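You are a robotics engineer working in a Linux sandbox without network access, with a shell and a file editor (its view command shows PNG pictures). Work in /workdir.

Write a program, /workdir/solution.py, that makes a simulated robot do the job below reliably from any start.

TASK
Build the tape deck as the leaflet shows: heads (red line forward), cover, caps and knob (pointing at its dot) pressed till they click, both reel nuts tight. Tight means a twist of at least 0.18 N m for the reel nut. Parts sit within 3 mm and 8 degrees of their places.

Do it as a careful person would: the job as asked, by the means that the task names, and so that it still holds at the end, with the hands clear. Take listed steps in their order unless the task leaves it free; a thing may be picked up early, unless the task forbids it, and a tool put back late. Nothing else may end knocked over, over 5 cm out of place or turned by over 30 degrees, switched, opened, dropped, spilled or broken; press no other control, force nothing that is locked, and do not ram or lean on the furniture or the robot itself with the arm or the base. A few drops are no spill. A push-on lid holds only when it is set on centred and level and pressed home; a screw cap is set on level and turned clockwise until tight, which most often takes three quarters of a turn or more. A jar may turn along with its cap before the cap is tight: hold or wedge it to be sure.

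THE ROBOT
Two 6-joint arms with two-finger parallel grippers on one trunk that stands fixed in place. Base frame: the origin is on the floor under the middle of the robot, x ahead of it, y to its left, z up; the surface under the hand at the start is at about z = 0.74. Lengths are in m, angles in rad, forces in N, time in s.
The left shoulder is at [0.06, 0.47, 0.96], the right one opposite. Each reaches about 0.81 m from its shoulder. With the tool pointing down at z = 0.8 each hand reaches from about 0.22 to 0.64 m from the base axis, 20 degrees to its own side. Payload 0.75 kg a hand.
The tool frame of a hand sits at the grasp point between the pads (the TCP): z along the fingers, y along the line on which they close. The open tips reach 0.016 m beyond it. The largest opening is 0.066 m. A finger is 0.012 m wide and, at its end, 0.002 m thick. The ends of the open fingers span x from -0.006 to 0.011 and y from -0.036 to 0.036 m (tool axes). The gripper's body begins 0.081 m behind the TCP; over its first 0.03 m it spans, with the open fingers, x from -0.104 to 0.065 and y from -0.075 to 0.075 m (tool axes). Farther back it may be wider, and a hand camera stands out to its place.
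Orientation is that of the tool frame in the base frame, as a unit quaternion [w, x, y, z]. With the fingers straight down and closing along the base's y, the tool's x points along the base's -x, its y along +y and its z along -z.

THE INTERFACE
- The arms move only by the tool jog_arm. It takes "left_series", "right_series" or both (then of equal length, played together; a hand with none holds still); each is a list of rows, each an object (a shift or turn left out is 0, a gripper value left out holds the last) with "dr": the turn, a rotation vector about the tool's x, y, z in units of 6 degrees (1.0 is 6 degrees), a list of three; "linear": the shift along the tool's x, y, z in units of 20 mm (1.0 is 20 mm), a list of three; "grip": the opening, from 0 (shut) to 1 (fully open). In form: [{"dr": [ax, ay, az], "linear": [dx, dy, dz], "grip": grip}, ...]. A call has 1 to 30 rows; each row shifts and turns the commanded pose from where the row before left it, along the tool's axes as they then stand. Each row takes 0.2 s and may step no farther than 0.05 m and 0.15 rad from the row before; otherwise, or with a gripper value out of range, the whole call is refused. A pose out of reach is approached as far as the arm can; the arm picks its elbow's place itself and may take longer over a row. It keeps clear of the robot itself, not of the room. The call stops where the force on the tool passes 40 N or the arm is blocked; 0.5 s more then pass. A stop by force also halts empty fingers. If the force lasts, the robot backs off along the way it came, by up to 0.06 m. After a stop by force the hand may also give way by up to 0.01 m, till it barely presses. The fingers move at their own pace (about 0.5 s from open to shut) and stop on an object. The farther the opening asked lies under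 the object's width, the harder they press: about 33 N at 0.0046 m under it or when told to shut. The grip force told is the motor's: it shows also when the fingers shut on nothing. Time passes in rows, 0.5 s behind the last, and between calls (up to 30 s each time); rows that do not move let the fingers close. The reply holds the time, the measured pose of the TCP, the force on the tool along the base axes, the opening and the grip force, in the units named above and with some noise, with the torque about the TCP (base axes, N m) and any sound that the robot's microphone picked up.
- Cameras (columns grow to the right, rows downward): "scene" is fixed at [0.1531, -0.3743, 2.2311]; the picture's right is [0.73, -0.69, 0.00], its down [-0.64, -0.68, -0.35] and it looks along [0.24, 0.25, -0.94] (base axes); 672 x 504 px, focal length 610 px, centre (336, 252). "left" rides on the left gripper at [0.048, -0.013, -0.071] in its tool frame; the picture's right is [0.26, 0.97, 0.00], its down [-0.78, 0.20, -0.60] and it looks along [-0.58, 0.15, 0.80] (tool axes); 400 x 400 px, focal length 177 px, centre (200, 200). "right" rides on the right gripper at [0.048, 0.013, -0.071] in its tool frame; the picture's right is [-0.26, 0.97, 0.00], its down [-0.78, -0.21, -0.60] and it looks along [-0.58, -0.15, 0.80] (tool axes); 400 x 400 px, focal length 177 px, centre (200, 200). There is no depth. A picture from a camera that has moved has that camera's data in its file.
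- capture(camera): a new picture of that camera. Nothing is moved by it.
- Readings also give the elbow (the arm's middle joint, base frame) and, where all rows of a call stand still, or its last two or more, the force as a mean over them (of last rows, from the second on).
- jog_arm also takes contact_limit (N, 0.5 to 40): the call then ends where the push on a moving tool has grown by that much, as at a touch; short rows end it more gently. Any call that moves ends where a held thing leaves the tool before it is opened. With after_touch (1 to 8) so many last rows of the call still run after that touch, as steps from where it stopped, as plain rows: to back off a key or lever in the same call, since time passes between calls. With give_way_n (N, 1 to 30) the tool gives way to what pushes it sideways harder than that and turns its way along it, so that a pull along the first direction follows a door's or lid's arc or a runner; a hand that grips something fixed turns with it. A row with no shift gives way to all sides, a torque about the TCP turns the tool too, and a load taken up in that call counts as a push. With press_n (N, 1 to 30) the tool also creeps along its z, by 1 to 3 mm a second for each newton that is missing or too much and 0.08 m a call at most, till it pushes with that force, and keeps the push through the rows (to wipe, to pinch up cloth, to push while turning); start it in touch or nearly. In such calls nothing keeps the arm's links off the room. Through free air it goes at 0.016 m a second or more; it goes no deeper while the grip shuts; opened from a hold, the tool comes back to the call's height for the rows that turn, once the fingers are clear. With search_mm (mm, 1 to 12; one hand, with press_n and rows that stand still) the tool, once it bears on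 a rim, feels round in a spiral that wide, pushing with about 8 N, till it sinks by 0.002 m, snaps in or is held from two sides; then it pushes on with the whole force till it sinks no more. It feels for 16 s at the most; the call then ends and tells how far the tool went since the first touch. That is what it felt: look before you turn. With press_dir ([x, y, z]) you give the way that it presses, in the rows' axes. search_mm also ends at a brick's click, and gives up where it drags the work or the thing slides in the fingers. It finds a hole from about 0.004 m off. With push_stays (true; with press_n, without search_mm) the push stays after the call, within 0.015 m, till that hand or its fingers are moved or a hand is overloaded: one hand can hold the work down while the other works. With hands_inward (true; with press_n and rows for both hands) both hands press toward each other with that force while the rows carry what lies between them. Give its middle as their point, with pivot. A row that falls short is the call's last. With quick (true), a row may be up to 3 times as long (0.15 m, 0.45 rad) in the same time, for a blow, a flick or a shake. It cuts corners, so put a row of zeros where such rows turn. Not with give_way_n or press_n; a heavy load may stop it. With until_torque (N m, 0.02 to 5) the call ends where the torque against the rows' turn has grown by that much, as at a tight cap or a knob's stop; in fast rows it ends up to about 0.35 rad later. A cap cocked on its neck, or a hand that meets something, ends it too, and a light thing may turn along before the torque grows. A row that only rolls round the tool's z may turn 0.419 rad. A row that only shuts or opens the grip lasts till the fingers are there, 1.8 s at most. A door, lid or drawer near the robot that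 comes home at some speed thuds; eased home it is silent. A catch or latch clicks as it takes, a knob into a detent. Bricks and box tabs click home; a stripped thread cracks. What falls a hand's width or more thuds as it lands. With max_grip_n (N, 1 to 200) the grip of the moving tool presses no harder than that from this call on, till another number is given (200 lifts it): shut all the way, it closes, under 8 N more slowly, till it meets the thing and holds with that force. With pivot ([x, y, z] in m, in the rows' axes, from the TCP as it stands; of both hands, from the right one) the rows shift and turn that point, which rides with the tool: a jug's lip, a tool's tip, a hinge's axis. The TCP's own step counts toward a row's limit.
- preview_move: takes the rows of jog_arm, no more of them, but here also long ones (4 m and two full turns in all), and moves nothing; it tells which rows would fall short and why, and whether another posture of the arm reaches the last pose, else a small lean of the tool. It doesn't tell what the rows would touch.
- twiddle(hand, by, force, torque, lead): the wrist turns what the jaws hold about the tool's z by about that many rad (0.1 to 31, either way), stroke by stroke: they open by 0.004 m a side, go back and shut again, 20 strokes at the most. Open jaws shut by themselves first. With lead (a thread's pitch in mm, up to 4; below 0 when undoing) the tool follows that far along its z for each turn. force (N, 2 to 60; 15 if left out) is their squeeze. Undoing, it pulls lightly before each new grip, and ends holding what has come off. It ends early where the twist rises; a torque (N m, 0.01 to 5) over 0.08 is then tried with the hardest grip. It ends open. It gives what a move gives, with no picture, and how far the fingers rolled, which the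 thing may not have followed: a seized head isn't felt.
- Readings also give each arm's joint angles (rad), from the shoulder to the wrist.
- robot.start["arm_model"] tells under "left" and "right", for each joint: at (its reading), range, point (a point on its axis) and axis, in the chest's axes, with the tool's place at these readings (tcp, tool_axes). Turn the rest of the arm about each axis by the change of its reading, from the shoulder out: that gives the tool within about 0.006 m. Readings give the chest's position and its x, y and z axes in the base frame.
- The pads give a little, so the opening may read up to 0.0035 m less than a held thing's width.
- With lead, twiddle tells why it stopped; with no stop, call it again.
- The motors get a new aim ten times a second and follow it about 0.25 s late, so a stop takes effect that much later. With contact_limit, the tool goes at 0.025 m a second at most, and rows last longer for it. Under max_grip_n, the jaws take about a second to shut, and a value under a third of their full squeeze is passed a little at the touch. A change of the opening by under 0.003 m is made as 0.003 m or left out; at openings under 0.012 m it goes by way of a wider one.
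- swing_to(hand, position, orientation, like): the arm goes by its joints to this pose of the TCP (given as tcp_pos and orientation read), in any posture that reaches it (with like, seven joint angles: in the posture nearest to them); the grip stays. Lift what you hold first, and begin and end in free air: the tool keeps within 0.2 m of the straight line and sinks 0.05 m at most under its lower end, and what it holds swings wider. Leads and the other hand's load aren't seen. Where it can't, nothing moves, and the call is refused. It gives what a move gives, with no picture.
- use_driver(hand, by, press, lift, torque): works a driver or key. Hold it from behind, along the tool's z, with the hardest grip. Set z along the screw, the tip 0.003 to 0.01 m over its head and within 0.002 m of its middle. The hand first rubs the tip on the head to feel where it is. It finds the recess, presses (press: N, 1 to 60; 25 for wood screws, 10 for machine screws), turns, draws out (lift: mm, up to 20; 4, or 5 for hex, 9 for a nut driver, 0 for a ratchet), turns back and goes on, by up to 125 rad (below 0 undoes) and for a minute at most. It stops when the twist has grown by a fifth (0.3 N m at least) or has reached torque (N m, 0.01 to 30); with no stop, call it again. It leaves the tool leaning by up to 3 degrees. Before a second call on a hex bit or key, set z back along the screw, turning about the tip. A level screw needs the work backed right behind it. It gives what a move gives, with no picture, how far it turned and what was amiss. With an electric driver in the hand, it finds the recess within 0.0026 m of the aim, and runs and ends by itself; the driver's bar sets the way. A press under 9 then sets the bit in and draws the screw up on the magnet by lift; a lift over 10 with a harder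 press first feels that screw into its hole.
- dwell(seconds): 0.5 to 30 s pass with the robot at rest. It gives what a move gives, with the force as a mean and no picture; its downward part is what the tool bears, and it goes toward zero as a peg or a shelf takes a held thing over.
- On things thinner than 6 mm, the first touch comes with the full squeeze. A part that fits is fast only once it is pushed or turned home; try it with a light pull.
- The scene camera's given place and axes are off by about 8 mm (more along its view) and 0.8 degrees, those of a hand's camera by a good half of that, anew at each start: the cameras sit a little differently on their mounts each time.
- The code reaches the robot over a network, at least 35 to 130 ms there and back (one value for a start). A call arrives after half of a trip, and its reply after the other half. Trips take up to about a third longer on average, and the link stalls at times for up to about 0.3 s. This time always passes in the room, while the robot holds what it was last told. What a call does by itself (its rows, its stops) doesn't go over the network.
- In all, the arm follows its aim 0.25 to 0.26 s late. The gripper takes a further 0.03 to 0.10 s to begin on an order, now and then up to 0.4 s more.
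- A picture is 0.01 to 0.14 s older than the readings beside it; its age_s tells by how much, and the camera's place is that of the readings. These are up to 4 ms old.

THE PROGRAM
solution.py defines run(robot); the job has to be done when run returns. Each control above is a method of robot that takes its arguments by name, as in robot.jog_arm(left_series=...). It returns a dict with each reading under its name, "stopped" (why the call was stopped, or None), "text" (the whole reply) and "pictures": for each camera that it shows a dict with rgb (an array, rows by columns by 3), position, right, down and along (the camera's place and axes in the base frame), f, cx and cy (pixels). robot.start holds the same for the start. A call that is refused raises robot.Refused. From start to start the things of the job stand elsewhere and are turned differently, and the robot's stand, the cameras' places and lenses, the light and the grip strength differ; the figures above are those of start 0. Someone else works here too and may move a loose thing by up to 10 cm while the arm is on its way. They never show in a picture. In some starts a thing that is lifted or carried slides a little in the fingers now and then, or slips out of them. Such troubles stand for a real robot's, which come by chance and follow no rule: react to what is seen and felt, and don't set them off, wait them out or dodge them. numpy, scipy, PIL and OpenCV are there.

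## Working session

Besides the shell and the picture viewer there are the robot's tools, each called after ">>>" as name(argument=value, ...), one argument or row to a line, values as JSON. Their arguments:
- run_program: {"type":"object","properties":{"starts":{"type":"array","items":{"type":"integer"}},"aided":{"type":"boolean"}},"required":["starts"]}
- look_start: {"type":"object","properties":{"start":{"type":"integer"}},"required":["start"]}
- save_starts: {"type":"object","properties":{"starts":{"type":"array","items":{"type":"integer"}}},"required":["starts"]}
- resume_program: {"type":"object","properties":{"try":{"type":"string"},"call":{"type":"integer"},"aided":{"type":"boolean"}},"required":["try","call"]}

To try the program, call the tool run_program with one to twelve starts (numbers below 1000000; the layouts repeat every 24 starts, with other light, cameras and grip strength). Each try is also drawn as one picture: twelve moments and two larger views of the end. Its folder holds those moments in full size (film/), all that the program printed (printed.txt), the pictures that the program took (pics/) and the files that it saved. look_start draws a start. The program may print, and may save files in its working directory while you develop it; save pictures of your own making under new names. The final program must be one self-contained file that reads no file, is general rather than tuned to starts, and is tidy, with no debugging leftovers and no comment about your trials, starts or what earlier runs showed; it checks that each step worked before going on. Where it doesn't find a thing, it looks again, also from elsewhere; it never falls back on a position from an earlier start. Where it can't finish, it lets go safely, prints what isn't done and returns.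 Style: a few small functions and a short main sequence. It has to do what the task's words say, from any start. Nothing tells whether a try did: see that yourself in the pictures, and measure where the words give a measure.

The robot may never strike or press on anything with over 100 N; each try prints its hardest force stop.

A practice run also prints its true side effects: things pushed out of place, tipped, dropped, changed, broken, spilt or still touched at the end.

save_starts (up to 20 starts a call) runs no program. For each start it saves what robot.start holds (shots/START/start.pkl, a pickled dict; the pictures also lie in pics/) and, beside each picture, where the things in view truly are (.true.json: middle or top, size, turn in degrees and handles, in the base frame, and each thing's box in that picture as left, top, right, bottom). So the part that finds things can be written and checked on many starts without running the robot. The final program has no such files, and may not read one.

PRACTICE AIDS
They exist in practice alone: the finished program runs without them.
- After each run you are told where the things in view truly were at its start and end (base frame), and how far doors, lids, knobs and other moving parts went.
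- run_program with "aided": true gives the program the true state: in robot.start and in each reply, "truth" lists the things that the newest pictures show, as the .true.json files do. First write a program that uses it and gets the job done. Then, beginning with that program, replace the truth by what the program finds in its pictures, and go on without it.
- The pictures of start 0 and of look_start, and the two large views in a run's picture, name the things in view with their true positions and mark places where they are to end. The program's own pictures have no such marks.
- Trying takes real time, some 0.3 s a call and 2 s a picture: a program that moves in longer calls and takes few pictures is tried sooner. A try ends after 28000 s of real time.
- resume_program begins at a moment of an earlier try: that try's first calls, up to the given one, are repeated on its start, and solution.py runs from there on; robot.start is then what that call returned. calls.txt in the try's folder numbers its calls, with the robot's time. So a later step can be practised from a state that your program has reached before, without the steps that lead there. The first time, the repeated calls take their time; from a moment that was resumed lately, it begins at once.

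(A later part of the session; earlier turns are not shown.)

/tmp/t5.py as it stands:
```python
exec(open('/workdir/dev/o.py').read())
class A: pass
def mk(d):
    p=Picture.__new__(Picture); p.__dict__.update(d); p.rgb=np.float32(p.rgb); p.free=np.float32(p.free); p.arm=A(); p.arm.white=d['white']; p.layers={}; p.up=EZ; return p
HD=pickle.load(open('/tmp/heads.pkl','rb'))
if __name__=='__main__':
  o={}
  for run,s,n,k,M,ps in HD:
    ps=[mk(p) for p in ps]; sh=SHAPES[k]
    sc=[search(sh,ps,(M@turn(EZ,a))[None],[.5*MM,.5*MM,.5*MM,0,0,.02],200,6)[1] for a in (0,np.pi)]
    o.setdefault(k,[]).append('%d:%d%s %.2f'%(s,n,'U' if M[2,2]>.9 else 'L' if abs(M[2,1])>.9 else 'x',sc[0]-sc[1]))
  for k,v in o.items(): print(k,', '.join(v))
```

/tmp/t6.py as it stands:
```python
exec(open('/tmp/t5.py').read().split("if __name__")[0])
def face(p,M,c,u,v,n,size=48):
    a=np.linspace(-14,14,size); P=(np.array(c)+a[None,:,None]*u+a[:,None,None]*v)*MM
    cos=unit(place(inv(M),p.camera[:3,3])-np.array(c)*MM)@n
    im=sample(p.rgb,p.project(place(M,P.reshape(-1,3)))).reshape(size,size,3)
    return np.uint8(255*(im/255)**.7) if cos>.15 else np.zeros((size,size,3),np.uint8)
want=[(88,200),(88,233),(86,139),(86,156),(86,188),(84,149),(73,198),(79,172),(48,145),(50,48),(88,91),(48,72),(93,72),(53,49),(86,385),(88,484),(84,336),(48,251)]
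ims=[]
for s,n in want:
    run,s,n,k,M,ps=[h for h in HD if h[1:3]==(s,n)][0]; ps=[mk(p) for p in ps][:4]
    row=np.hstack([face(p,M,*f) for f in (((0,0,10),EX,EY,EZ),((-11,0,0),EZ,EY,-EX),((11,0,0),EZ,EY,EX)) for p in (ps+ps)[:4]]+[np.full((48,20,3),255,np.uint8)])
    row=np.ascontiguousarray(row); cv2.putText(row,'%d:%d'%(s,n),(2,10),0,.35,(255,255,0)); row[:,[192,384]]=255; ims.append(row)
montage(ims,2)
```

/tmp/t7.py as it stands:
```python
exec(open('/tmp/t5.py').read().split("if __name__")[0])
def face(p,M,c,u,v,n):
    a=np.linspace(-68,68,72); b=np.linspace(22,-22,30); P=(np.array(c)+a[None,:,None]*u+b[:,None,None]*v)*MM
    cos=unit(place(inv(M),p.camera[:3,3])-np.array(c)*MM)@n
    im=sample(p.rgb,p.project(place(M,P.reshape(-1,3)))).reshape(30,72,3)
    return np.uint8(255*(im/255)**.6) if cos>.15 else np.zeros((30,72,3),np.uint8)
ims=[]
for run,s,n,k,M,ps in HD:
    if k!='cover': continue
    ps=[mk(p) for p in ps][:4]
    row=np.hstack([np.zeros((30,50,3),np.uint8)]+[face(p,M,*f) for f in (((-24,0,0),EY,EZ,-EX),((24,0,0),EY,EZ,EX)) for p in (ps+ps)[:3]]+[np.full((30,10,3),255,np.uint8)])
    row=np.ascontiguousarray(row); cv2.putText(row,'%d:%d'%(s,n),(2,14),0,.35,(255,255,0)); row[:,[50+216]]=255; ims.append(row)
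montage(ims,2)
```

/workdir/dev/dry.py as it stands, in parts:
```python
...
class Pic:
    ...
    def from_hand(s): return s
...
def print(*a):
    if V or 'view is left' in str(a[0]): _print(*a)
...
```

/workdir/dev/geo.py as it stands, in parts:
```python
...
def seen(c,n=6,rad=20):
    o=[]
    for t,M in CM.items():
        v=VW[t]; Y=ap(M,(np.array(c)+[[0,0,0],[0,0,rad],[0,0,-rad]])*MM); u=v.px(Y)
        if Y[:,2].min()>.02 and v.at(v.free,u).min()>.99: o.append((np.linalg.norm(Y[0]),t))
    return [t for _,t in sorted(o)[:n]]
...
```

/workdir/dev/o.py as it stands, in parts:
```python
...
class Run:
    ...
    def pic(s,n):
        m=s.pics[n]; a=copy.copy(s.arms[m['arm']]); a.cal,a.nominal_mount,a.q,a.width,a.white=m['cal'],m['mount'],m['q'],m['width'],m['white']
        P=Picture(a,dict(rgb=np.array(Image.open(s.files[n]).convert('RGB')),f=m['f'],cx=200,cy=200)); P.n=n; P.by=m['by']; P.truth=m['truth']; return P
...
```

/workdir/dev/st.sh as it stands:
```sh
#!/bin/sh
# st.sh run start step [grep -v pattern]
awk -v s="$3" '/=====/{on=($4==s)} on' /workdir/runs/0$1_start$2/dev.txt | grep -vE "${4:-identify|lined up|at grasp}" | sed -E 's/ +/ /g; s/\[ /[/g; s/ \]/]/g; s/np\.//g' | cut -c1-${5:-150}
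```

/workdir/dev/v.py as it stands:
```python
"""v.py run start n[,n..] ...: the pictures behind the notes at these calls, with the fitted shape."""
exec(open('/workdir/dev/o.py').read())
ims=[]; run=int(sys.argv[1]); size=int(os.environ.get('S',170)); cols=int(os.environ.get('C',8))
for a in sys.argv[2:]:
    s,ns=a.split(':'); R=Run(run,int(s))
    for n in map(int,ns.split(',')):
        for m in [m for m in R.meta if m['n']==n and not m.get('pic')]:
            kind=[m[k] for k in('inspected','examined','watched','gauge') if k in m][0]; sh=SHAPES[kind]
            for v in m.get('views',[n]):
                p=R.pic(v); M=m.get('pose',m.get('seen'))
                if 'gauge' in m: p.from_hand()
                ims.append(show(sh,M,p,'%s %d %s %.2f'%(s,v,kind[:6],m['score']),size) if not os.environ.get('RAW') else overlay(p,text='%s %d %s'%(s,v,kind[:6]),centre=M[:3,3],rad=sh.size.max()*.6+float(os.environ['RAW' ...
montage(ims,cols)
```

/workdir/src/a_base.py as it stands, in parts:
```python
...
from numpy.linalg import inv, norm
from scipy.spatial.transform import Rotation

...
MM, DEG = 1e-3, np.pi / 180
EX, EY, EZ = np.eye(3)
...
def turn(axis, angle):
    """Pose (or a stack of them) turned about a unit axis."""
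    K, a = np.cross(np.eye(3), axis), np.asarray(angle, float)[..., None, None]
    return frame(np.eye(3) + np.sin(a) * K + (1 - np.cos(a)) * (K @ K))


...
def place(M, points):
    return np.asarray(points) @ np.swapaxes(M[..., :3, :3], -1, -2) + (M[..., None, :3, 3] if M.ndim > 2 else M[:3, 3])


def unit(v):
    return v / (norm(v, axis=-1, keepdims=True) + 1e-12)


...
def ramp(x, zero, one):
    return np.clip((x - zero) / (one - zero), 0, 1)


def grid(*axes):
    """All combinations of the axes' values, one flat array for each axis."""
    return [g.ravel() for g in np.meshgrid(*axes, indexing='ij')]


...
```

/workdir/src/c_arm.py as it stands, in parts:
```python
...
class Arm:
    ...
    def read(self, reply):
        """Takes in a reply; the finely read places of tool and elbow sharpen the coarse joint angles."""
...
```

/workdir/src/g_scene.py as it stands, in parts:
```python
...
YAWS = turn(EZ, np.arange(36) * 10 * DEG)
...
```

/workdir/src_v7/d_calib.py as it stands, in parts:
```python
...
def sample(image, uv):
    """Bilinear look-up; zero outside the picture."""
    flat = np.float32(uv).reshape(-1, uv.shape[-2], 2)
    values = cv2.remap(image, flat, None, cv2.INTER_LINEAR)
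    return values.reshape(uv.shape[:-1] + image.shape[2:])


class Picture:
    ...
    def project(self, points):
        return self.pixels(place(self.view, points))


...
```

```bash
cd /workdir && cat dev/o.py; export OMP_NUM_THREADS=1 OPENBLAS_NUM_THREADS=1; python3 /tmp/t6.py; cp /tmp/m.png /tmp/m6.png; python3 /tmp/t7.py; cp /tmp/m.png /tmp/m7.png; python3 dev/sum.py 25
```

```text
import os,glob,json,pickle,time,sys,copy
from PIL import Image
for _f in sorted(glob.glob('/workdir/src/*.py')): exec(compile(open(_f).read(),_f,'exec'))
np.set_printoptions(precision=3, suppress=True, linewidth=220)
def say(*a): print(*a)
class FakeRobot:
    def __init__(s,n): s.start=pickle.load(open(f'/workdir/shots/{n%24}/start.pkl','rb'))
def loadrun(run,start=None,own=False):
    d=glob.glob(f'/workdir/runs/{run:03d}_start{"*" if start is None else start}')[0] if isinstance(run,int) else run
    D=pickle.load(open(d+'/dump.pkl','rb')); n=int(d.split('start')[-1].split('_')[0]); arms={}
    for k,v in D['arms'].items():
        a=arms[k]=Arm(FakeRobot(n),k); a.cal,a.doubt,a.nominal_mount=v['cal'],v['doubt'],v['nominal_mount']
    pics=[]
    for i,p in enumerate(D['pics']):
        a=arms[p['arm']]; a.q,a.width=p['q'],p['width']; c=a.cal
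        if own: a.cal=p['cal']
        P=Picture(a,dict(rgb=p['rgb'],f=p['f'],cx=200,cy=200)); P.tag=p['tag']; P.index=i; P.cal0=p['cal']; pics.append(P); a.cal=c
    return arms,pics,D
def truth(n): return json.load(open(glob.glob(f'/workdir/shots/{n%24}/pics/*scene*.true.json')[0]))['things']
def montage(ims, cols, name='/tmp/m.png'):
    h = max(i.shape[0] for i in ims); w = max(i.shape[1] for i in ims)
    W = np.zeros((h * ((len(ims) + cols - 1) // cols), w * cols, 3), np.uint8)
    for k, i in enumerate(ims): W[k // cols * h:k // cols * h + i.shape[0], k % cols * w:k % cols * w + i.shape[1]] = i
    Image.fromarray(W).save(name)
def overlay(p,pts=(),k=1,text='',centre=None,rad=None,size=200,gamma=1):
    if centre is None: A=np.array([[k,0,(k-1)/2],[0,k,(k-1)/2.]]); n=int(400*k)
    else:
        Y=place(p.view,np.array(centre)); u=p.pixels(Y); k=size/2/(rad/norm(Y)*p.focal*(norm(Y)/Y[2])**1.5); n=size; A=np.array([[k,0,n/2-k*u[0]],[0,k,n/2-k*u[1]]])
    im=cv2.warpAffine(255*(p.rgb/255)**gamma,A,(n,n),flags=cv2.INTER_CUBIC).clip(0,255).astype(np.uint8)
    for X,c in zip(pts,[(255,0,255),(0,255,255),(0,255,0),(255,255,0)]*20):
        X=np.asarray(X)
        if not len(X): continue
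        uv=X if X.shape[-1]==2 else p.project(X)
        for u in np.clip(uv@A[:,:2].T+A[:,2],-99,3000): cv2.circle(im,np.int32(u*16),11,c,-1,cv2.LINE_AA,4)
    cv2.putText(im,str(text),(3,13),0,.45,(255,255,0),1); return im

_loadrun=loadrun
def loadrun(run,start=None,own=False):
    arms,pics,D=_loadrun(run,start,own)
    for p,d in zip(pics,D['pics']): p.truth=d.get('truth')
    for a in arms.values(): a.white=D['arms'][a.name].get('white') if D['arms'][a.name].get('white') is not None else plate_colour([p for p in pics if p.arm is a][:8]) if any(p.arm is a for p in pics) else None
    return arms,pics,D

NAME={'roller spacer':'spacer','roller cap':'cap','head cover':'cover'}
def seen_edges(shape,M,p):
    E=shape.edges; eye=place(inv(M),p.camera[:3,3]); f=lambda n:((eye-E[:,:3])*n).sum(1)>0
    a,b=f(E[:,6:9]),f(E[:,9:12]); return place(M,E[(a^b)|(a&b&(E[:,12]>0)),:3])
def marks(shape,M,p):
    o=[np.zeros((0,3))]; eye=place(inv(M),p.camera[:3,3])
    for k,S in shape.spots.items():
        if k in('red','steel') and k!=shape.paint: o.append(place(M,S[(S[:,6]>0)&(((eye-S[:,:3])*S[:,3:6]).sum(1)>0),:3]))
    if 'green' in shape.spots and shape.paint!='green': o.append(place(M,[[0,0,-.018]]))
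    return np.concatenate(o)
def show(shape,M,p,text='',size=160,gamma=.8):
    return overlay(p,[seen_edges(shape,M,p),marks(shape,M,p)],text=text,centre=M[:3,3],rad=shape.size.max()*.6+.012,size=size,gamma=gamma)

def ortho(pics,z=TABLE,cell=.002,xr=(-.28,.42),yr=(-.62,.68)):
    x,y=np.meshgrid(np.arange(xr[1],xr[0],-cell),np.arange(yr[1],yr[0],-cell),indexing='ij'); P=np.stack([x,y,0*x+z],-1); A=0;W=1e-12
    for p in pics:
        uv=p.project(P); d=p.camera[:3,3]-P; w=sample(p.free,uv)*(d[...,2]/norm(d,axis=-1))**30*(place(p.view,P)[...,2]>.02)
        A=A+sample(p.rgb,uv)*w[...,None]; W=W+w
    return np.uint8(np.clip(A/W[...,None],0,255))

def runfolder(run,start): return glob.glob(f'/workdir/runs/{run:03d}_start{start}*')[0]
def metas(run,start):
    f=open(runfolder(run,start)+'/meta.pkl','rb'); o=[]
    while True:
        try: o.append(pickle.load(f))
        except Exception: return o
class Run:
    def __init__(s,run,start):
        s.dir=runfolder(run,start); s.meta=metas(run,start); s.pics={m['n']:m for m in s.meta if m.get('pic')}; s.files=dict(zip(s.pics,sorted(glob.glob(s.dir+'/pics/*.png'),key=lambda f:int(os.path.basename(f).split('_')[0]))[-len(s.pics):])); s.robot=FakeRobot(start); s.arms={k:Arm(s.robot,k) for k in('left','right')}
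    def pic(s,n):
        m=s.pics[n]; a=copy.copy(s.arms[m['arm']]); a.cal,a.nominal_mount,a.q,a.width,a.white=m['cal'],m['mount'],m['q'],m['width'],m['white']
        P=Picture(a,dict(rgb=np.array(Image.open(s.files[n]).convert('RGB')),f=m['f'],cx=200,cy=200)); P.n=n; P.by=m['by']; P.truth=m['truth']; return P
    def by(s,word): return [n for n,m in s.pics.items() if word in m['by']]

def note(**k): pass
def stock(d,name='stock.pkl'):
    D=pickle.load(open(getattr(d,'dir',d)+'/'+name,'rb')); o=[]
    for d in D['parts']: p=Part(d['kind'],d['pose'],d['score']); p.__dict__.update(d); o.append(p)
    return o
def bench_of(start,names=('inspected.pkl','stock.pkl')):
    for name in names:
        fs=sorted(glob.glob(f'/workdir/runs/*_start{start}/{name}'))
        if fs: break
    b=Bench(FakeRobot(start)); D=pickle.load(open(fs[-1],'rb'))
    for a,d in zip(b.arms,D['arms']): a.__dict__.update({k:v for k,v in d.items() if k in('cal','doubt','nominal_mount','white')})
    b.parts=stock(os.path.dirname(fs[-1]),name); return b
73  0:187s m m push push | 1:218s m m m push | 2:155s m m push | 3:139s m m push | 18:721s m seek m m t seek m m t 
75  0:287s seek seek m m | 7:75s m slid | 8:453s drag seek drag seek drag seek drag seek m seek noview FAILED | 9:452s m seek seek seek seek FAILED | 10:262s m seek m !it has slipped out of the fing seek m | 18:423s m m t 
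79  2:142s m push push | 3:123s m push | 18:464s m !it has slipped out of the fing seek m m t 
83  2:118s m slid m | 3:266s m m m slid push m slid | 4:418s noview m m m slid !it does not go in m m | 8:110s drag m | 19:419s m m t 
84  1:451s m !it has slipped out of the fing seek m slid !it has slipped out of the fing push m slid m m push FAILED | 3:113s m push | 10:330s seek seek seek m | 14:55s m slid | 18:537s m m t | 19:439s m m t 
86  1:451s drag m m push push push push m push push push FAILED | 2:202s m m m !it is no longer where it was m !it is no longer where it was m | 3:115s m push | 6:117s drag m slid | 12:129s m !it has slipped out of the fing seek m | 13:145s m !it has slipped out of the fing seek m | 15:94s seek m 
88  0:265s drag drag drag m m | 1:451s m slid slid m push push push push m push push push push m push push FAILED | 2:197s m m slid m | 3:145s m m push | 8:173s drag seek drag m | 9:450s m seek seek seek seek seek FAILED | 10:193s m !it does not go in m | 12:55s m slid | 14:146s m !it has slipped out of the fing m !it has slipped out of the fing m | 17:129s m !the fingers did not close on i m | 19:482s m m slid m t 
92  2:141s m slid m | 3:451s m !it has slipped out of the fing seek m m push push push push m push push push FAILED | 8:122s drag m | 9:58s m slid | 14:153s m !it has slipped out of the fing seek m 
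93  2:165s m m push | 3:105s m push | 7:161s seek m m | 18:434s m t !the right hand has met somethi t | 19:627s m seek seek seek seek !it is hemmed in !it is hemmed in !it is hemmed in !it is hemmed in !it is hemmed in !it is hemmed in !it is hemmed in !it is hemmed in !it is hemmed in !it is hemmed in !it is hemmed in !it is hemmed in !it is hemmed in !it is hemmed in !it is hemmed in !it is hemmed in !it is hemmed in !it is hemmed in !it is hemmed in FAILED 
```

View /tmp/m6.png

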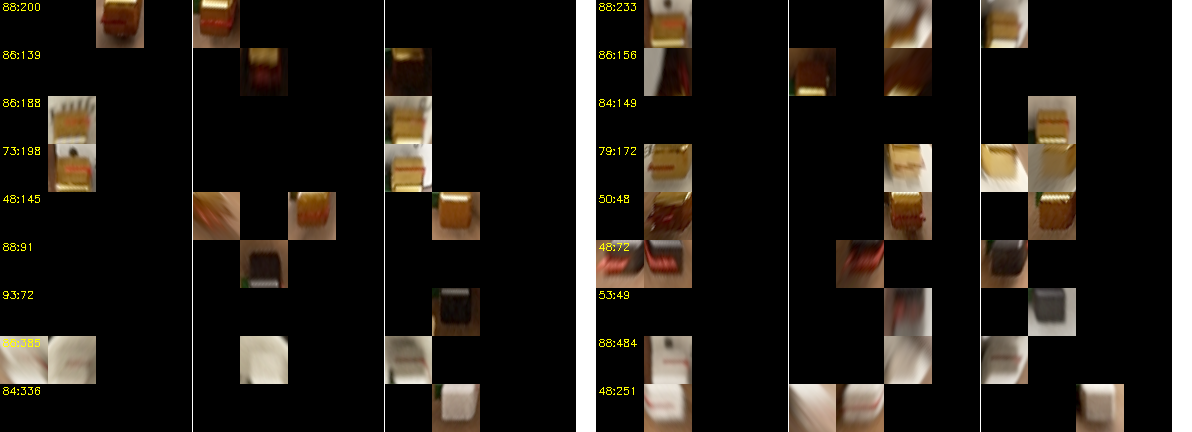

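View /tmp/m7.png

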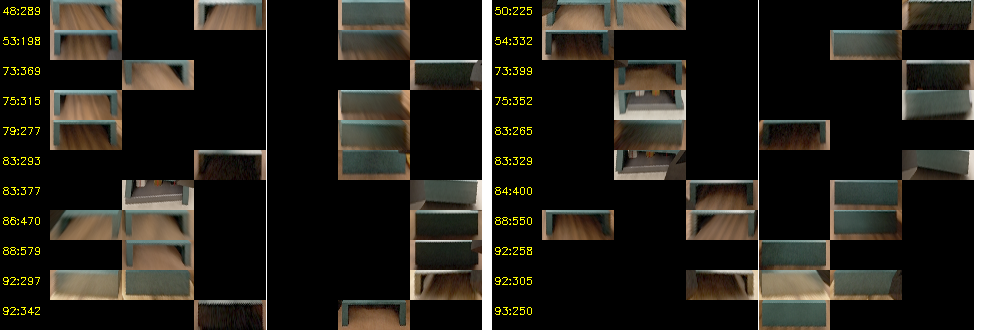

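```bash
cd /workdir && export OMP_NUM_THREADS=1 OPENBLAS_NUM_THREADS=1; cat > /tmp/t8.py <<'E'
exec(open('/tmp/t5.py').read().split("if __name__")[0])
def redness(p):
    r,g,b=np.moveaxis(p.rgb,-1,0); return np.log((r+25)/(g+25))
MARKS=[((-9.5,0,10),(-3,0,10),EZ),((-11,0,-6),(-11,0,8),-EX)]
def stripe(M,p,R):
    out=[]
    for a,b,n in MARKS:
        a,b=np.array(a,float),np.array(b,float); side=unit(np.cross(n,b-a))
        P=(np.linspace(a,b,8)[None]+np.arange(-6,6.1,.5)[:,None,None]*side)*MM
        uv=p.project(place(M,P.reshape(-1,3))).reshape(P.shape[:2]+(2,))
        prof=sample(R,uv).mean(1); free=sample(p.free,uv).min()
        c=(prof[6:-6]-np.maximum(prof[:-12],prof[12:])).max()
        eye=place(inv(M),p.camera[:3,3])-a*MM; cos=unit(eye)@n
        out.append((c,cos*free,norm(uv[-1,0]-uv[0,0])/12))
    return out
for run,s,n,k,M,ps in HD:
    if k=='cover': continue
    ps=[mk(p) for p in ps]; Rs=[redness(p) for p in ps]; o=[]
    for Y in YAWS[::9]:
        e=np.array([stripe(M@Y,p,R) for p,R in zip(ps,Rs)])
        w=ramp(e[...,1],.15,.45)
        o.append((np.maximum(e[...,0],0)*w).sum(0)/np.maximum(w.sum(0),1))
    o=np.array(o); t=o.sum(1); b=np.argsort(-t)
    print('%d:%d'%(s,n),k[:4],'U' if M[2,2]>.9 else 'y' if abs(M[2,1])>.9 else 'x',b[0],'%.2f %.2f'%(t[b[0]],t[b[1]]),'*' if b[0] else '', end=' | ')
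E
python3 /tmp/t8.py
```

```text
48:72 eras y 2 0.09 0.09 * | 48:103 eras U 0 1.13 0.19  | 48:145 reco y 0 0.13 0.01  | 48:175 reco y 0 0.24 0.05  | 48:215 play y 0 0.29 0.02  | 48:251 play y 0 0.16 0.01  | 48:3525 play x 0 0.00 0.00  | 48:3993 play y 3 0.01 0.00 * | 50:10 eras U 0 1.16 0.21  | 50:48 reco y 0 0.25 0.07  | 50:80 reco y 0 0.37 0.09  | 50:117 play y 0 1.12 0.14  | 50:147 play y 0 0.66 0.05  | 53:10 eras y 0 0.34 0.01  | 53:49 eras y 0 0.01 0.00  | 53:83 reco y 0 0.08 0.01  | 53:118 reco U 0 0.72 0.09  | 53:160 play U 0 0.50 0.05  | 54:72 eras y 0 0.12 0.02  | 54:107 eras y 0 0.31 0.11  | 54:138 reco y 0 0.22 0.10  | 54:175 reco U 0 0.67 0.08  | 54:204 reco U 0 0.39 0.11  | 54:240 play y 0 0.77 0.04  | 54:268 play y 0 0.46 0.03  | 54:298 play U 0 0.66 0.04  | 73:72 eras U 0 1.18 0.23  | 73:106 eras U 0 1.30 0.23  | 73:167 reco y 0 0.22 0.06  | 73:198 reco y 2 0.62 0.08 * | 73:230 reco U 0 0.71 0.06  | 73:283 play U 0 0.86 0.06  | 73:317 play U 0 0.94 0.09  | 75:148 eras y 0 0.22 0.07  | 75:156 eras y 0 0.27 0.08  | 75:182 eras U 0 0.81 0.13  | 75:216 reco U 0 0.88 0.09  | 75:250 play y 0 0.42 0.05  | 75:281 play U 0 0.75 0.04  | 79:72 eras y 0 0.60 0.18  | 79:103 eras y 0 0.26 0.11  | 79:140 reco y 0 0.24 0.05  | 79:172 reco y 0 0.33 0.04  | 79:210 play U 0 1.09 0.08  | 83:73 eras y 0 0.30 0.06  | 83:102 eras x 0 1.34 0.25  | 83:138 reco y 0 0.16 0.04  | 83:166 reco U 0 0.84 0.10  | 83:202 play U 0 0.61 0.05  | 83:230 play U 0 0.60 0.06  | 84:72 eras U 0 1.10 0.20  | 84:107 reco U 0 0.89 0.13  | 84:149 reco y 2 0.21 0.00 * | 84:157 reco y 2 0.20 0.00 * | 84:215 reco x 2 0.00 0.00 * | 84:250 reco x 0 0.54 0.07  | 84:284 reco U 0 0.37 0.08  | 84:336 play y 1 0.00 0.00 * | 84:366 play y 0 0.24 0.02  | 86:75 eras y 0 0.10 0.01  | 86:104 eras y 0 0.29 0.14  | 86:139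 reco y 0 0.01 0.00  | 86:156 reco y 3 0.01 0.00 * | 86:188 reco y 2 0.25 0.04 * | 86:355 play y 0 0.44 0.05  | 86:385 play y 2 0.14 0.01 * | 86:411 play U 0 0.29 0.02  | 86:424 play U 0 0.29 0.03  | 86:437 play U 0 0.28 0.03  | 88:72 eras y 2 0.03 0.02 * | 88:91 eras y 3 0.01 0.00 * | 88:110 eras y 1 0.01 0.00 * | 88:130 eras y 2 0.02 0.01 * | 88:165 eras y 0 0.29 0.14  | 88:200 reco y 0 0.44 0.02  | 88:233 reco y 2 0.29 0.04 * | 88:451 play y 0 0.32 0.05  | 88:484 play y 2 0.21 0.01 * | 88:517 play U 0 0.37 0.03  | 92:73 eras U 0 1.19 0.21  | 92:110 reco y 0 0.16 0.09  | 92:147 reco y 0 0.49 0.08  | 92:187 play y 0 0.47 0.03  | 92:219 play y 0 0.62 0.10  | 93:72 eras y 1 0.00 0.00 * | 93:102 eras y 0 0.25 0.08  | 93:133 reco U 0 1.06 0.13  | 93:172 play y 0 0.54 0.04  | 93:202 play y 0 0.38 0.02  | 
```

```bash
cd /workdir && export OMP_NUM_THREADS=1 OPENBLAS_NUM_THREADS=1; cat > /tmp/t9.py <<'E'
exec(open('/tmp/t5.py').read().split("if __name__")[0])
def redness(p):
    r,g,b=np.moveaxis(p.rgb,-1,0); return np.log((r+25)/(g+25))
def stripe(M,p,R):
    out=[]
    for side in (1,-1):
        a,b,n=np.array([-24,0,-13.]),np.array([-24,0,9.]),-EX
        ys=np.arange(48,66,.5)*side
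        P=(np.linspace(a,b,8)[None]+ys[:,None,None]*EY)*MM
        uv=p.project(place(M,P.reshape(-1,3))).reshape(P.shape[:2]+(2,))
        prof=sample(R,uv).mean(1); free=sample(p.free,uv).min()
        eye=place(inv(M),p.camera[:3,3])-a*MM; cos=unit(eye)@n
        out.append(prof)
    P=np.stack(grid([-24],np.linspace(-45,45,12),np.linspace(-12,9,6)),-1)*MM
    T=np.stack(grid(np.linspace(-20,20,6),np.linspace(-55,55,12),[17.5]),-1)*MM
    f=lambda P:np.median(sample(R,p.project(place(M,P))))
    eye=place(inv(M),p.camera[:3,3])-a*MM; cos=unit(eye)@n
    return f(P)-f(T),cos,sample(p.free,p.project(place(M,P))).mean(),f(T)
for run,s,n,k,M,ps in HD:
    if k!='cover': continue
    ps=[mk(p) for p in ps]; Rs=[redness(p) for p in ps]; o=[]
    for Y in YAWS[::18]:
        e=np.array([stripe(M@Y,p,R) for p,R in zip(ps,Rs)])
        o.append(' '.join('%.2f(c%.1f f%.1f t%.2f)'%tuple(x) for x in e if x[1]>.15))
    print('%d:%d'%(s,n),'F',o[0],'  B',o[1])
E
python3 /tmp/t9.py
```

```text
48:289 F 0.68(c0.2 f1.0 t-0.35) 0.38(c0.3 f1.0 t-0.08)   B 0.18(c0.4 f1.0 t-0.32)
50:225 F 0.66(c0.4 f1.0 t-0.37) 0.63(c0.2 f1.0 t-0.34)   B 0.13(c0.2 f1.0 t-0.10)
53:198 F 0.67(c0.5 f1.0 t-0.37)   B 0.44(c0.2 f1.0 t-0.36)
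54:332 F 0.55(c0.5 f1.0 t-0.35)   B 0.32(c0.2 f1.0 t-0.38)
73:369 F 0.63(c0.3 f1.0 t-0.34)   B 0.17(c0.4 f1.0 t-0.21)
73:399 F 0.64(c0.5 f1.0 t-0.34)   B 0.11(c0.3 f1.0 t-0.12)
75:315 F 0.68(c0.5 f1.0 t-0.35)   B 0.38(c0.2 f1.0 t-0.32)
75:352 F 0.34(c0.5 f1.0 t-0.28)   B 0.03(c0.3 f1.0 t-0.15)
79:277 F 0.67(c0.4 f1.0 t-0.35)   B 0.32(c0.2 f1.0 t-0.33)
83:265 F 0.35(c0.2 f1.0 t-0.30)   B 0.45(c0.5 f1.0 t-0.29)
83:293 F 0.16(c0.3 f1.0 t-0.11)   B 0.11(c0.5 f1.0 t-0.27)
83:329 F 0.41(c0.5 f0.8 t-0.30)   B 0.02(c0.3 f0.9 t-0.07)
83:377 F 0.38(c0.4 f1.0 t-0.26)   B -0.05(c0.3 f0.9 t-0.03)
84:400 F 0.38(c0.5 f1.0 t-0.08)   B 0.07(c0.5 f1.0 t-0.27)
86:470 F 0.64(c0.2 f1.0 t-0.36) 0.60(c0.3 f1.0 t-0.33)   B 0.06(c0.4 f1.0 t-0.11)
88:550 F 0.67(c0.4 f1.0 t-0.31) 0.37(c0.3 f1.0 t-0.07)   B 0.18(c0.4 f1.0 t-0.30)
88:579 F 0.62(c0.3 f1.0 t-0.30)   B 0.06(c0.5 f1.0 t-0.09)
92:258 F    B 0.10(c0.5 f1.0 t-0.31)
92:297 F 0.42(c0.2 f1.0 t-0.28) 0.24(c0.4 f1.0 t-0.28)   B 0.34(c0.3 f1.0 t-0.06)
92:305 F 0.34(c0.3 f1.0 t-0.06)   B 0.43(c0.2 f1.0 t-0.27) 0.22(c0.4 f1.0 t-0.30)
92:342 F 0.07(c0.2 f1.0 t-0.00)   B 0.62(c0.5 f1.0 t-0.25)
93:250 F    B 0.08(c0.5 f1.0 t-0.32)
```

```bash
cd /workdir && for s in 83 92 73 84; do echo == $s; dev/st.sh 25 $s 4 'identify|at grasp|hover|deck' 170; done
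```

```text
== 83
 400 744 ===== 4 knob
 403 751 PRINT One view is left out: the right hand has met something.
 405 754 inspected knob [-83.39 185.41 -66.] -> knob [-82.83 189.19 -60.85] up [0.99 0.16 -0.03] score 0.98
 405 754 move left tool z [0.06 -0.54 -0.84] x [0.21 0.83 -0.52] way [0. 0. 1.] cost 5.4
 419 787 gripped 24.6 of 25.0 miss in tool [-1.02 -0.23 -0.16 1.75 -1.15 0.26]
 421 789 gauge 0.16 was -0.08 shift [1.2 0.02 -0.6] turn [0. -4.56 0.] w 24.6
 421 789 next False [-115. 150. 10.] up [0. 0. 1.] tool z [0.15 -0.85 -0.5] cost 4.3
 424 797 gauge 0.69 was 0.35 shift [0.43 -0.01 1.33] turn [0. -0.83 0.] w 24.6
 427 802 lined up True [-0.49 0.22 3.23]
 428 803 set down [-0.23 -0.42 0.46]
 437 825 examined knob [-4.38 -0.49 13.04 0. 0. 14.61] score 0.03
 443 838 inspected knob [-115. 150. 10.] -> knob [-113.99 148.94 8.5] up [0. 0. -1.] score 0.85
 443 838 move right tool z [-0.42 0.44 -0.79] x [-0.55 0.57 0.61] way [0. 0. 1.] cost 6.9
 453 860 gripped 24.6 of 25.0 miss in tool [0.48 0.81 0.26 -4.74 6.43 3.57]
 455 861 gauge 0.59 was 0.39 shift [1.33 0.01 -2.29] turn [-0. 0.04 0.] w 24.6
 455 861 next False [-195. 220. -62.] up [0. 1. 0.] tool z [0.61 0.51 -0.61] cost 6.1
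 457 866 gauge 0.80 was 0.73 shift [-0.15 0.01 -0.6] turn [-0. 0.14 0.] w 24.6
 461 872 lined up True [0.36 0.6 4.15]
 462 873 set down [0.46 1.51 2.11]
 472 895 inspected knob [-195. 220. -62.] -> knob [-196.41 222.66 -62.] up [0. 1. 0.] score 0.76
 472 895 move left tool z [0.37 0.33 -0.87] x [-0.65 -0.58 -0.5] way [0. 0. 1.] cost 2.1
 481 911 gripped 24.4 of 25.0 miss in tool [0.61 -1.37 1.36 5.95 -0.59 -5.06]
 483 913 gauge 0.71 was 0.57 shift [-0.45 0. -0.4] turn [-0. -0.08 -0.] w 24.4
 483 913 next True [-103. 124.5 10.] up [0. 0. 1.] tool z [-0. -0.87 -0.5] cost 1.3
 485 917 gauge 0.62 was 0.45 shift [0.48 0. -1.59] turn [-0. 3.43 -0.] w 24.4
 491 926 lined up False [0.07 -0.31 15.3]
 492 944 searched False [0.88 -2.25 9.61] None
 494 945 gauge 0.52 was 0.40 shift [0.67 -0.03 -1.82] turn [-0. 0.46 -0.] w 24.4
 497 949 lined up True [-0.32 0.25 14.82]
 498 967 searched False [4.41 -7.14 10.05] None
 500 968 gauge 0.54 was 0.38 shift [0.4 -0.01 -0.29] turn [-0. -6.1 -0.] w 24.4
 503 972 lined up True [-0.35 0.47 16.01]
 504 990 searched False [-6.73 -2.62 9.5] None
 506 991 gauge 0.58 was 0.29 shift [0.95 0.02 -0.01] turn [0. -6.75 -0.] w 24.4
 507 992 next False [-115. 150. 8.5] up [0. 0. 1.] tool z [-0. -0.87 -0.5] cost 4.0
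 509 1004 gauge 0.70 was 0.37 shift [1.08 0.01 0.18] turn [-0. -10.71 -0.] SLID w 24.4
 509 1004 next False [-195. 140. -62.] up [0. 1. 0.] tool z [0.25 -0.21 -0.94] cost 4.9
 511 1008 gauge 0.44 was 0.40 shift [-0.41 0. -0.44] turn [-0. 0.11 -0.] w 24.4
 514 1013 lined up True [-0.21 -0.41 3.93]
 515 1014 set down [0.33 -0.02 -0.62]
 517 1016 PRINT Trouble with the knob: it does not go in.
 517 1016 TROUBLE it does not go in
 530 1041 inspected knob [-195.07 142.61 -66.] -> knob [-195.15 139.75 -62.] up [0. 1. 0.] score 1.06
 530 1041 move right tool z [0.1 -0.09 -0.99] x [0.75 -0.65 0.13] way [0. 0. 1.] cost 5.6
 539 1066 gripped 24.6 of 25.0 miss in tool [-0.68 1.31 1.03 -0.53 -0.6 -1.96]
 541 1067 gauge 0.59 was 0.39 shift [1.02 -0.01 -0.91] turn [0. -0.43 -0.] w 24.6
 541 1067 next False [-195. 220. -62.] up [0. 1. 0.] tool z [0.02 0.13 -0.99] cost 4.6
 544 1075 gauge 0.58 was 0.38 shift [0.97 0.01 -0.83] turn [-0. -0.22 -0.] w 24.6
 550 1084 lined up False [-1.75 -3.2 3.23]
 551 1085 set down [-0.86 0.67 -0.33]
 561 1106 inspected knob [-195. 220. -62.] -> knob [-195.83 222.35 -62.] up [0. 1. 0.] score 0.85
 561 1106 move left tool z [-0.09 -0.6 -0.79] x [0.11 0.79 -0.61] way [0. 0. 1.] cost 2.9
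 568 1119 gripped 24.4 of 25.0 miss in tool [-0.22 -0.2 0.05 1.73 2.11 4.27]
 570 1120 gauge 0.84 was -0.14 shift [-0.88 0.09 -2.07] turn [0. 2.55 0.] w 24.4
 570 1120 next True [-103. 124.5 10.] up [0. 0. 1.] tool z [-0. -0.79 -0.61] cost 1.0
 572 1126 gauge 0.89 was 0.08 shift [-0.79 -0.01 -2.13] turn [0. 2.64 -0.] w 24.4
 578 1136 lined up False [-1.14 1.5 14.85]
 579 1139 searched True [-0.25 -1.38 -0.9] sank
 589 1162 examined knob [0.51 0.26 1.13 0. 0. 15.91] score 1.37
== 92
 480 936 ===== 4 knob
 488 953 inspected knob [-187.74 250.61 -66.] -> knob [-188.3 251.8 -66.] up [0. 0. 1.] score 1.22
 488 953 move right tool z [0.24 0.09 -0.97] x [0.9 0.34 0.26] way [0. 0. 1.] cost 0.3
 502 979 gripped 24.7 of 25.0 miss in tool [-0.7 1.37 0.67 -5.63 -5. 0.57]
 504 980 gauge 0.83 was 0.68 shift [0.79 0. -0.27] turn [-0. 1.17 -0.] w 24.7
 504 980 next True [-103. 124.5 10.] up [0. 0. 1.] tool z [0. 0.26 -0.97] cost 0.1
 507 990 gauge 1.10 was 0.91 shift [0.99 0.06 -0.7] turn [-0. 0.01 0.] w 24.7
 509 993 lined up True [0.25 -0.41 14.36]
 510 1003 searched True [-0.01 0.11 -0.94] sank
 517 1015 examined knob [-0.41 0.68 0.06 0. 0. 6.08] score 1.32
== 73
 435 796 ===== 4 knob
 442 811 inspected knob [-73.92 230.54 -54.] -> knob [-81.94 233.84 -53.64] up [0.09 -0.02 1.] score 1.33
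 442 811 move right tool z [0.15 0.28 -0.95] x [0.28 0.91 0.31] way [0. 0. 1.] cost 1.1
 455 836 gripped 25.2 of 25.0 miss in tool [-0.18 0.25 1.88 -0.02 5.15 1.38]
 457 838 gauge 1.15 was 1.08 shift [0.24 -0.04 -0.61] turn [-0. 2.58 0.] w 25.2
 457 838 next True [-103. 124.5 10.] up [0. 0. 1.] tool z [-0.27 0.27 -0.92] cost 0.2
 459 840 gauge 1.01 was 0.94 shift [0.56 -0.04 -0.53] turn [0. 5.13 0.] w 25.2
 465 850 lined up False [1.51 -0.97 15.39]
 466 854 searched True [1.91 -0.21 -0.07] sank
 473 866 examined knob [0.61 0.4 1.01 0. 0. 2.63] score 1.46
== 84
 443 880 ===== 4 knob
 451 900 inspected knob [-137.24 230.52 -54.] -> knob [-140.81 235.02 -54.] up [0. 0. 1.] score 1.30
 451 900 move left tool z [-0.12 -0.04 -0.99] x [-0.95 -0.29 0.13] way [0. 0. 1.] cost 0.2
 458 913 gripped 23.7 of 25.0 miss in tool [1.02 1.35 1.49 -6.24 4.92 0.08]
 460 914 gauge 1.04 was 0.95 shift [0.02 -0.01 -0.67] turn [0. -0.91 0.] w 23.7
 460 914 next True [-103. 124.5 10.] up [0. 0. 1.] tool z [-0.07 -0.11 -0.99] cost 0.1
 462 917 gauge 1.13 was 1.09 shift [-0.09 -0.01 -0.46] turn [0. 0.05 0.] w 23.7
 468 926 lined up False [1.51 -0.69 17.27]
 469 934 searched False [-0.25 0.57 -0.93] sank
 470 937 pressed False [0.32 0.5 -0.49]
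 477 947 examined knob [0.33 0.16 0.49 0. 0. -7.85] score 1.36
- Leaflet order: heads(erase black,record gold,play white; left->right) -> knob+cover -> 3 spacers -> 2 guide rollers + pinch (front post; rear thick one is capstan) -> 3 caps -> 2 reel tables -> reels (full=left SUPPLY, blue=right) -> 2 nuts
- deck yaw~0, X .41-.58, Y -.24..0; far targets 0.70 from shoulder => tool must lean ~35deg (camera on top = roll~165 looks straight down)
- heads mostly lie on a side face; nuts/spacers sometimes lie or lean on the tray edge
- dev/kit.py (Dev, Kin), dev/off.py (offline helpers); run 7 = multi-view set of start 3
--
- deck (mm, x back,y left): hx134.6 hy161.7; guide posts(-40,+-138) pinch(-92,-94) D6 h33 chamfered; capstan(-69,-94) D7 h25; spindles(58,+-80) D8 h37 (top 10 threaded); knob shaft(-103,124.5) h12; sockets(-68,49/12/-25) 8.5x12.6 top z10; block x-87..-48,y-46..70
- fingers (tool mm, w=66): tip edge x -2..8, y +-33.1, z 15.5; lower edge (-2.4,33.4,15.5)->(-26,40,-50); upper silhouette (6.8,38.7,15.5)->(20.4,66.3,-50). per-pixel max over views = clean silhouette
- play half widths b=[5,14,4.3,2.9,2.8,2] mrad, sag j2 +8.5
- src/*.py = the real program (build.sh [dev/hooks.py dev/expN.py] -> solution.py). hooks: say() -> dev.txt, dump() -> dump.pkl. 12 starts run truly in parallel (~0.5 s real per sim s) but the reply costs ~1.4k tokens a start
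--
```

```bash
cd /workdir && export OMP_NUM_THREADS=1 OPENBLAS_NUM_THREADS=1; RAW=.004 S=150 python3 dev/v.py 25 83:561,570,572,589,485 92:488,504,507,517 73:457,459,473 84:460,462,477
```

```text
(no output)
```

View /tmp/m.png

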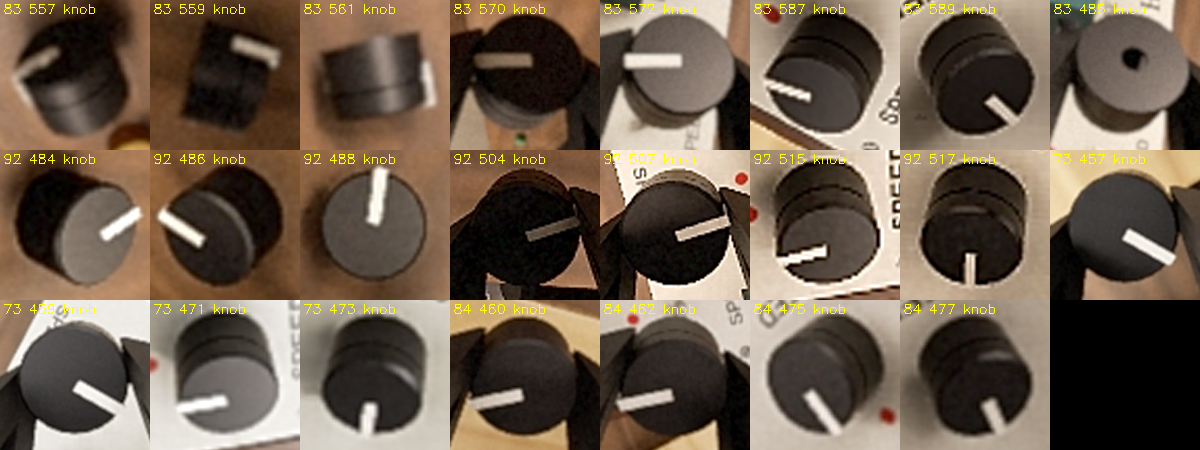

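```bash
cd /workdir && export OMP_NUM_THREADS=1 OPENBLAS_NUM_THREADS=1; cat dev/edit.py; cat >> src/f_vision.py <<'E'


def tones(picture, poses, lines, normal, mix):
    """A mix of the logarithms of red and green along lines on one face of each pose, and how well that face is seen."""
    uv = picture.project(place(poses, lines.reshape(-1, 3) * MM))
    tone = np.log(sample(picture.rgb, uv) / picture.arm.white + 25)[..., :2] @ mix
    facing = unit(place(inv(poses), [picture.camera[:3, 3]])[:, 0] - lines.mean((0, 1)) * MM) @ normal
    return tone.reshape(len(poses), len(lines), -1).mean(2), ramp(facing, .15, .45) * ramp(sample(picture.free, uv).mean(1), .6, 1)


def weighed(findings):
    return sum(value * weight for value, weight in findings) / np.maximum(sum(weight for _, weight in findings), 1)


def stripe_shown(pictures, poses, start, end, normal, mix, leeway):
    """By how much a line, sought a few half millimetres to either side, stands out from both of its sides."""
    lines = np.linspace(start, end, 8) + np.arange(-6 - leeway, 7 + leeway)[:, None, None] * EY / 2
    return weighed([(np.maximum(t[:, 6:-6] - np.maximum(t[:, :-12], t[:, 12:]), 0).max(1), weight)
                    for t, weight in (tones(p, poses, lines, normal, mix) for p in pictures)])


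def orient(kind, pose, pictures):
    """The pose turned till the knob's pointer, the cover's open front or a head's red line lies where it is seen."""
    if kind == 'knob':
        spins = turn(EZ, np.arange(360) * DEG)
        poses = pose @ np.r_[spins, turn(EX, np.pi) @ spins]
        shown = stripe_shown(pictures, poses, (3, 0, 9.3), (11, 0, 9.3), EZ, [0, .2], 2)
        shown = gaussian_filter1d(shown.reshape(2, -1), 5, mode='wrap').ravel()
    elif kind == 'cover':
        poses, face = pose @ turn(EZ, [0, np.pi]), np.stack(grid([-24], np.linspace(-45, 45, 12), np.linspace(-12, 9, 6)), -1)
        shown = weighed([(t[:, 0] - .05, weight) for t, weight in (tones(p, poses, face[None], -EX, [1, -1]) for p in pictures)])
    elif kind.endswith('head'):
        poses = pose @ turn(EZ, np.arange(4) * np.pi / 2)
        shown = (stripe_shown(pictures, poses, (-9.5, 0, 10), (-3, 0, 10), EZ, [1, -1], 6)
                 + stripe_shown(pictures, poses, (-11, 0, -6), (-11, 0, 8), -EX, [1, -1], 6))
    else:
        return pose
    say('orient', kind, shown.argmax(), '%.2f %.2f' % (shown.max(), shown[0]))
    return poses[shown.argmax()] if shown.max() - np.median(shown) > .05 else pose
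E
sed -i 's/^from scipy.spatial.transform import Rotation/from scipy.ndimage import gaussian_filter1d\n&/' src/a_base.py
cat > /tmp/t10.py <<'E'
exec(open('/workdir/dev/o.py').read())
def say(*a): print(*a[2:],end=' | ')
ims=[]
for run,ss in ((21,(48,50,53,54)),(25,(73,75,79,83,84,86,88,92,93))):
  for s in ss:
    R=Run(run,s); print('\n',s,end=': ')
    for m in R.meta:
        w=[k for k in('inspected','examined','gauge') if m.get(k)=='knob']
        if not w: continue
        ps=[R.pic(v) for v in m.get('views',[m['n']])]
        if w[0]=='gauge': ps[0].from_hand()
        print(w[0][0],m['n'],end=' '); M=orient('knob',m.get('pose',m.get('seen')),ps)
        if w[0]=='examined': print('=> %.1f'%(np.arctan2(M[1,0],M[0,0])/DEG),end=' ')
E
python3 /tmp/t10.py
```

```text
def sub(f,a,b,n=1):
    f='/workdir/src/'+[x for x in __import__('os').listdir('/workdir/src') if x.startswith(f)][0]
    s=open(f).read(); assert s.count(a)>=1,(f,a); open(f,'w').write(s.replace(a,b) if n==0 else s.replace(a,b,n))
def between(f,a,b,new):
    f='/workdir/src/'+[x for x in __import__('os').listdir('/workdir/src') if x.startswith(f)][0]
    s=open(f).read(); i=s.index(a); j=len(s) if b is None else s.index(b,i+1); open(f,'w').write(s[:i]+new+s[j:])

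 48: i 3054 359 0.25 0.25 | g 3064 359 0.33 0.33 | g 3066 1 0.28 0.28 | e 3077 3 0.28 0.28 | => -1.9 
 50: i 275 2 0.30 0.30 | g 285 2 0.21 0.21 | g 287 3 0.32 0.32 | e 300 2 0.33 0.33 | => -1.6 e 317 3 0.33 0.33 | => -1.7 
 53: i 253 3 0.18 0.18 | g 271 0 0.35 0.35 | g 273 0 0.35 0.35 | e 289 356 0.26 0.25 | => 2.6 
 54: i 387 0 0.23 0.23 | g 399 3 0.33 0.32 | g 401 3 0.30 0.29 | e 418 357 0.26 0.25 | => 4.3 
 73: i 442 0 0.27 0.27 | g 457 3 0.31 0.30 | g 459 3 0.29 0.29 | e 473 359 0.25 0.25 | => 1.6 
 75: i 388 358 0.24 0.24 | g 401 2 0.16 0.16 | g 403 2 0.33 0.33 | e 416 3 0.25 0.25 | => -2.8 
 79: i 330 2 0.30 0.30 | g 341 1 0.28 0.28 | g 343 359 0.33 0.33 | e 357 1 0.26 0.26 | => 0.4 
 83: i 405 0 0.00 0.00 | g 421 220 0.01 0.00 | g 424 0 0.00 0.00 | e 437 38 0.02 0.00 | => 14.6 i 443 495 0.00 0.00 | g 455 712 0.00 0.00 | g 457 634 0.00 0.00 | i 472 556 0.13 0.00 | g 483 304 0.01 0.00 | g 485 0 0.00 0.00 | g 494 0 0.00 0.00 | g 500 0 0.00 0.00 | g 506 323 0.00 0.00 | g 509 83 0.00 0.00 | g 511 46 0.01 0.00 | i 530 18 0.16 0.03 | g 541 20 0.04 0.00 | g 544 21 0.04 0.00 | i 561 13 0.13 0.08 | g 570 11 0.24 0.20 | g 572 10 0.17 0.14 | e 589 359 0.32 0.32 | => 14.9 
 84: i 451 0 0.29 0.29 | g 460 1 0.32 0.32 | g 462 1 0.31 0.30 | e 477 3 0.28 0.28 | => -4.9 
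 86: i 513 359 0.24 0.24 | g 522 1 0.26 0.26 | g 524 2 0.31 0.31 | e 536 1 0.24 0.24 | => -0.3 
 88: i 628 359 0.26 0.26 | g 642 3 0.21 0.21 | g 645 3 0.29 0.29 | g 654 3 0.27 0.27 | e 669 355 0.17 0.16 | => -0.9 
 92: i 488 2 0.23 0.22 | g 504 6 0.19 0.18 | g 507 4 0.29 0.28 | e 517 0 0.33 0.33 | => 6.1 
 93: i 302 1 0.33 0.33 | g 311 1 0.20 0.20 | g 313 3 0.32 0.32 | e 325 2 0.31 0.31 | => -6.0 
```

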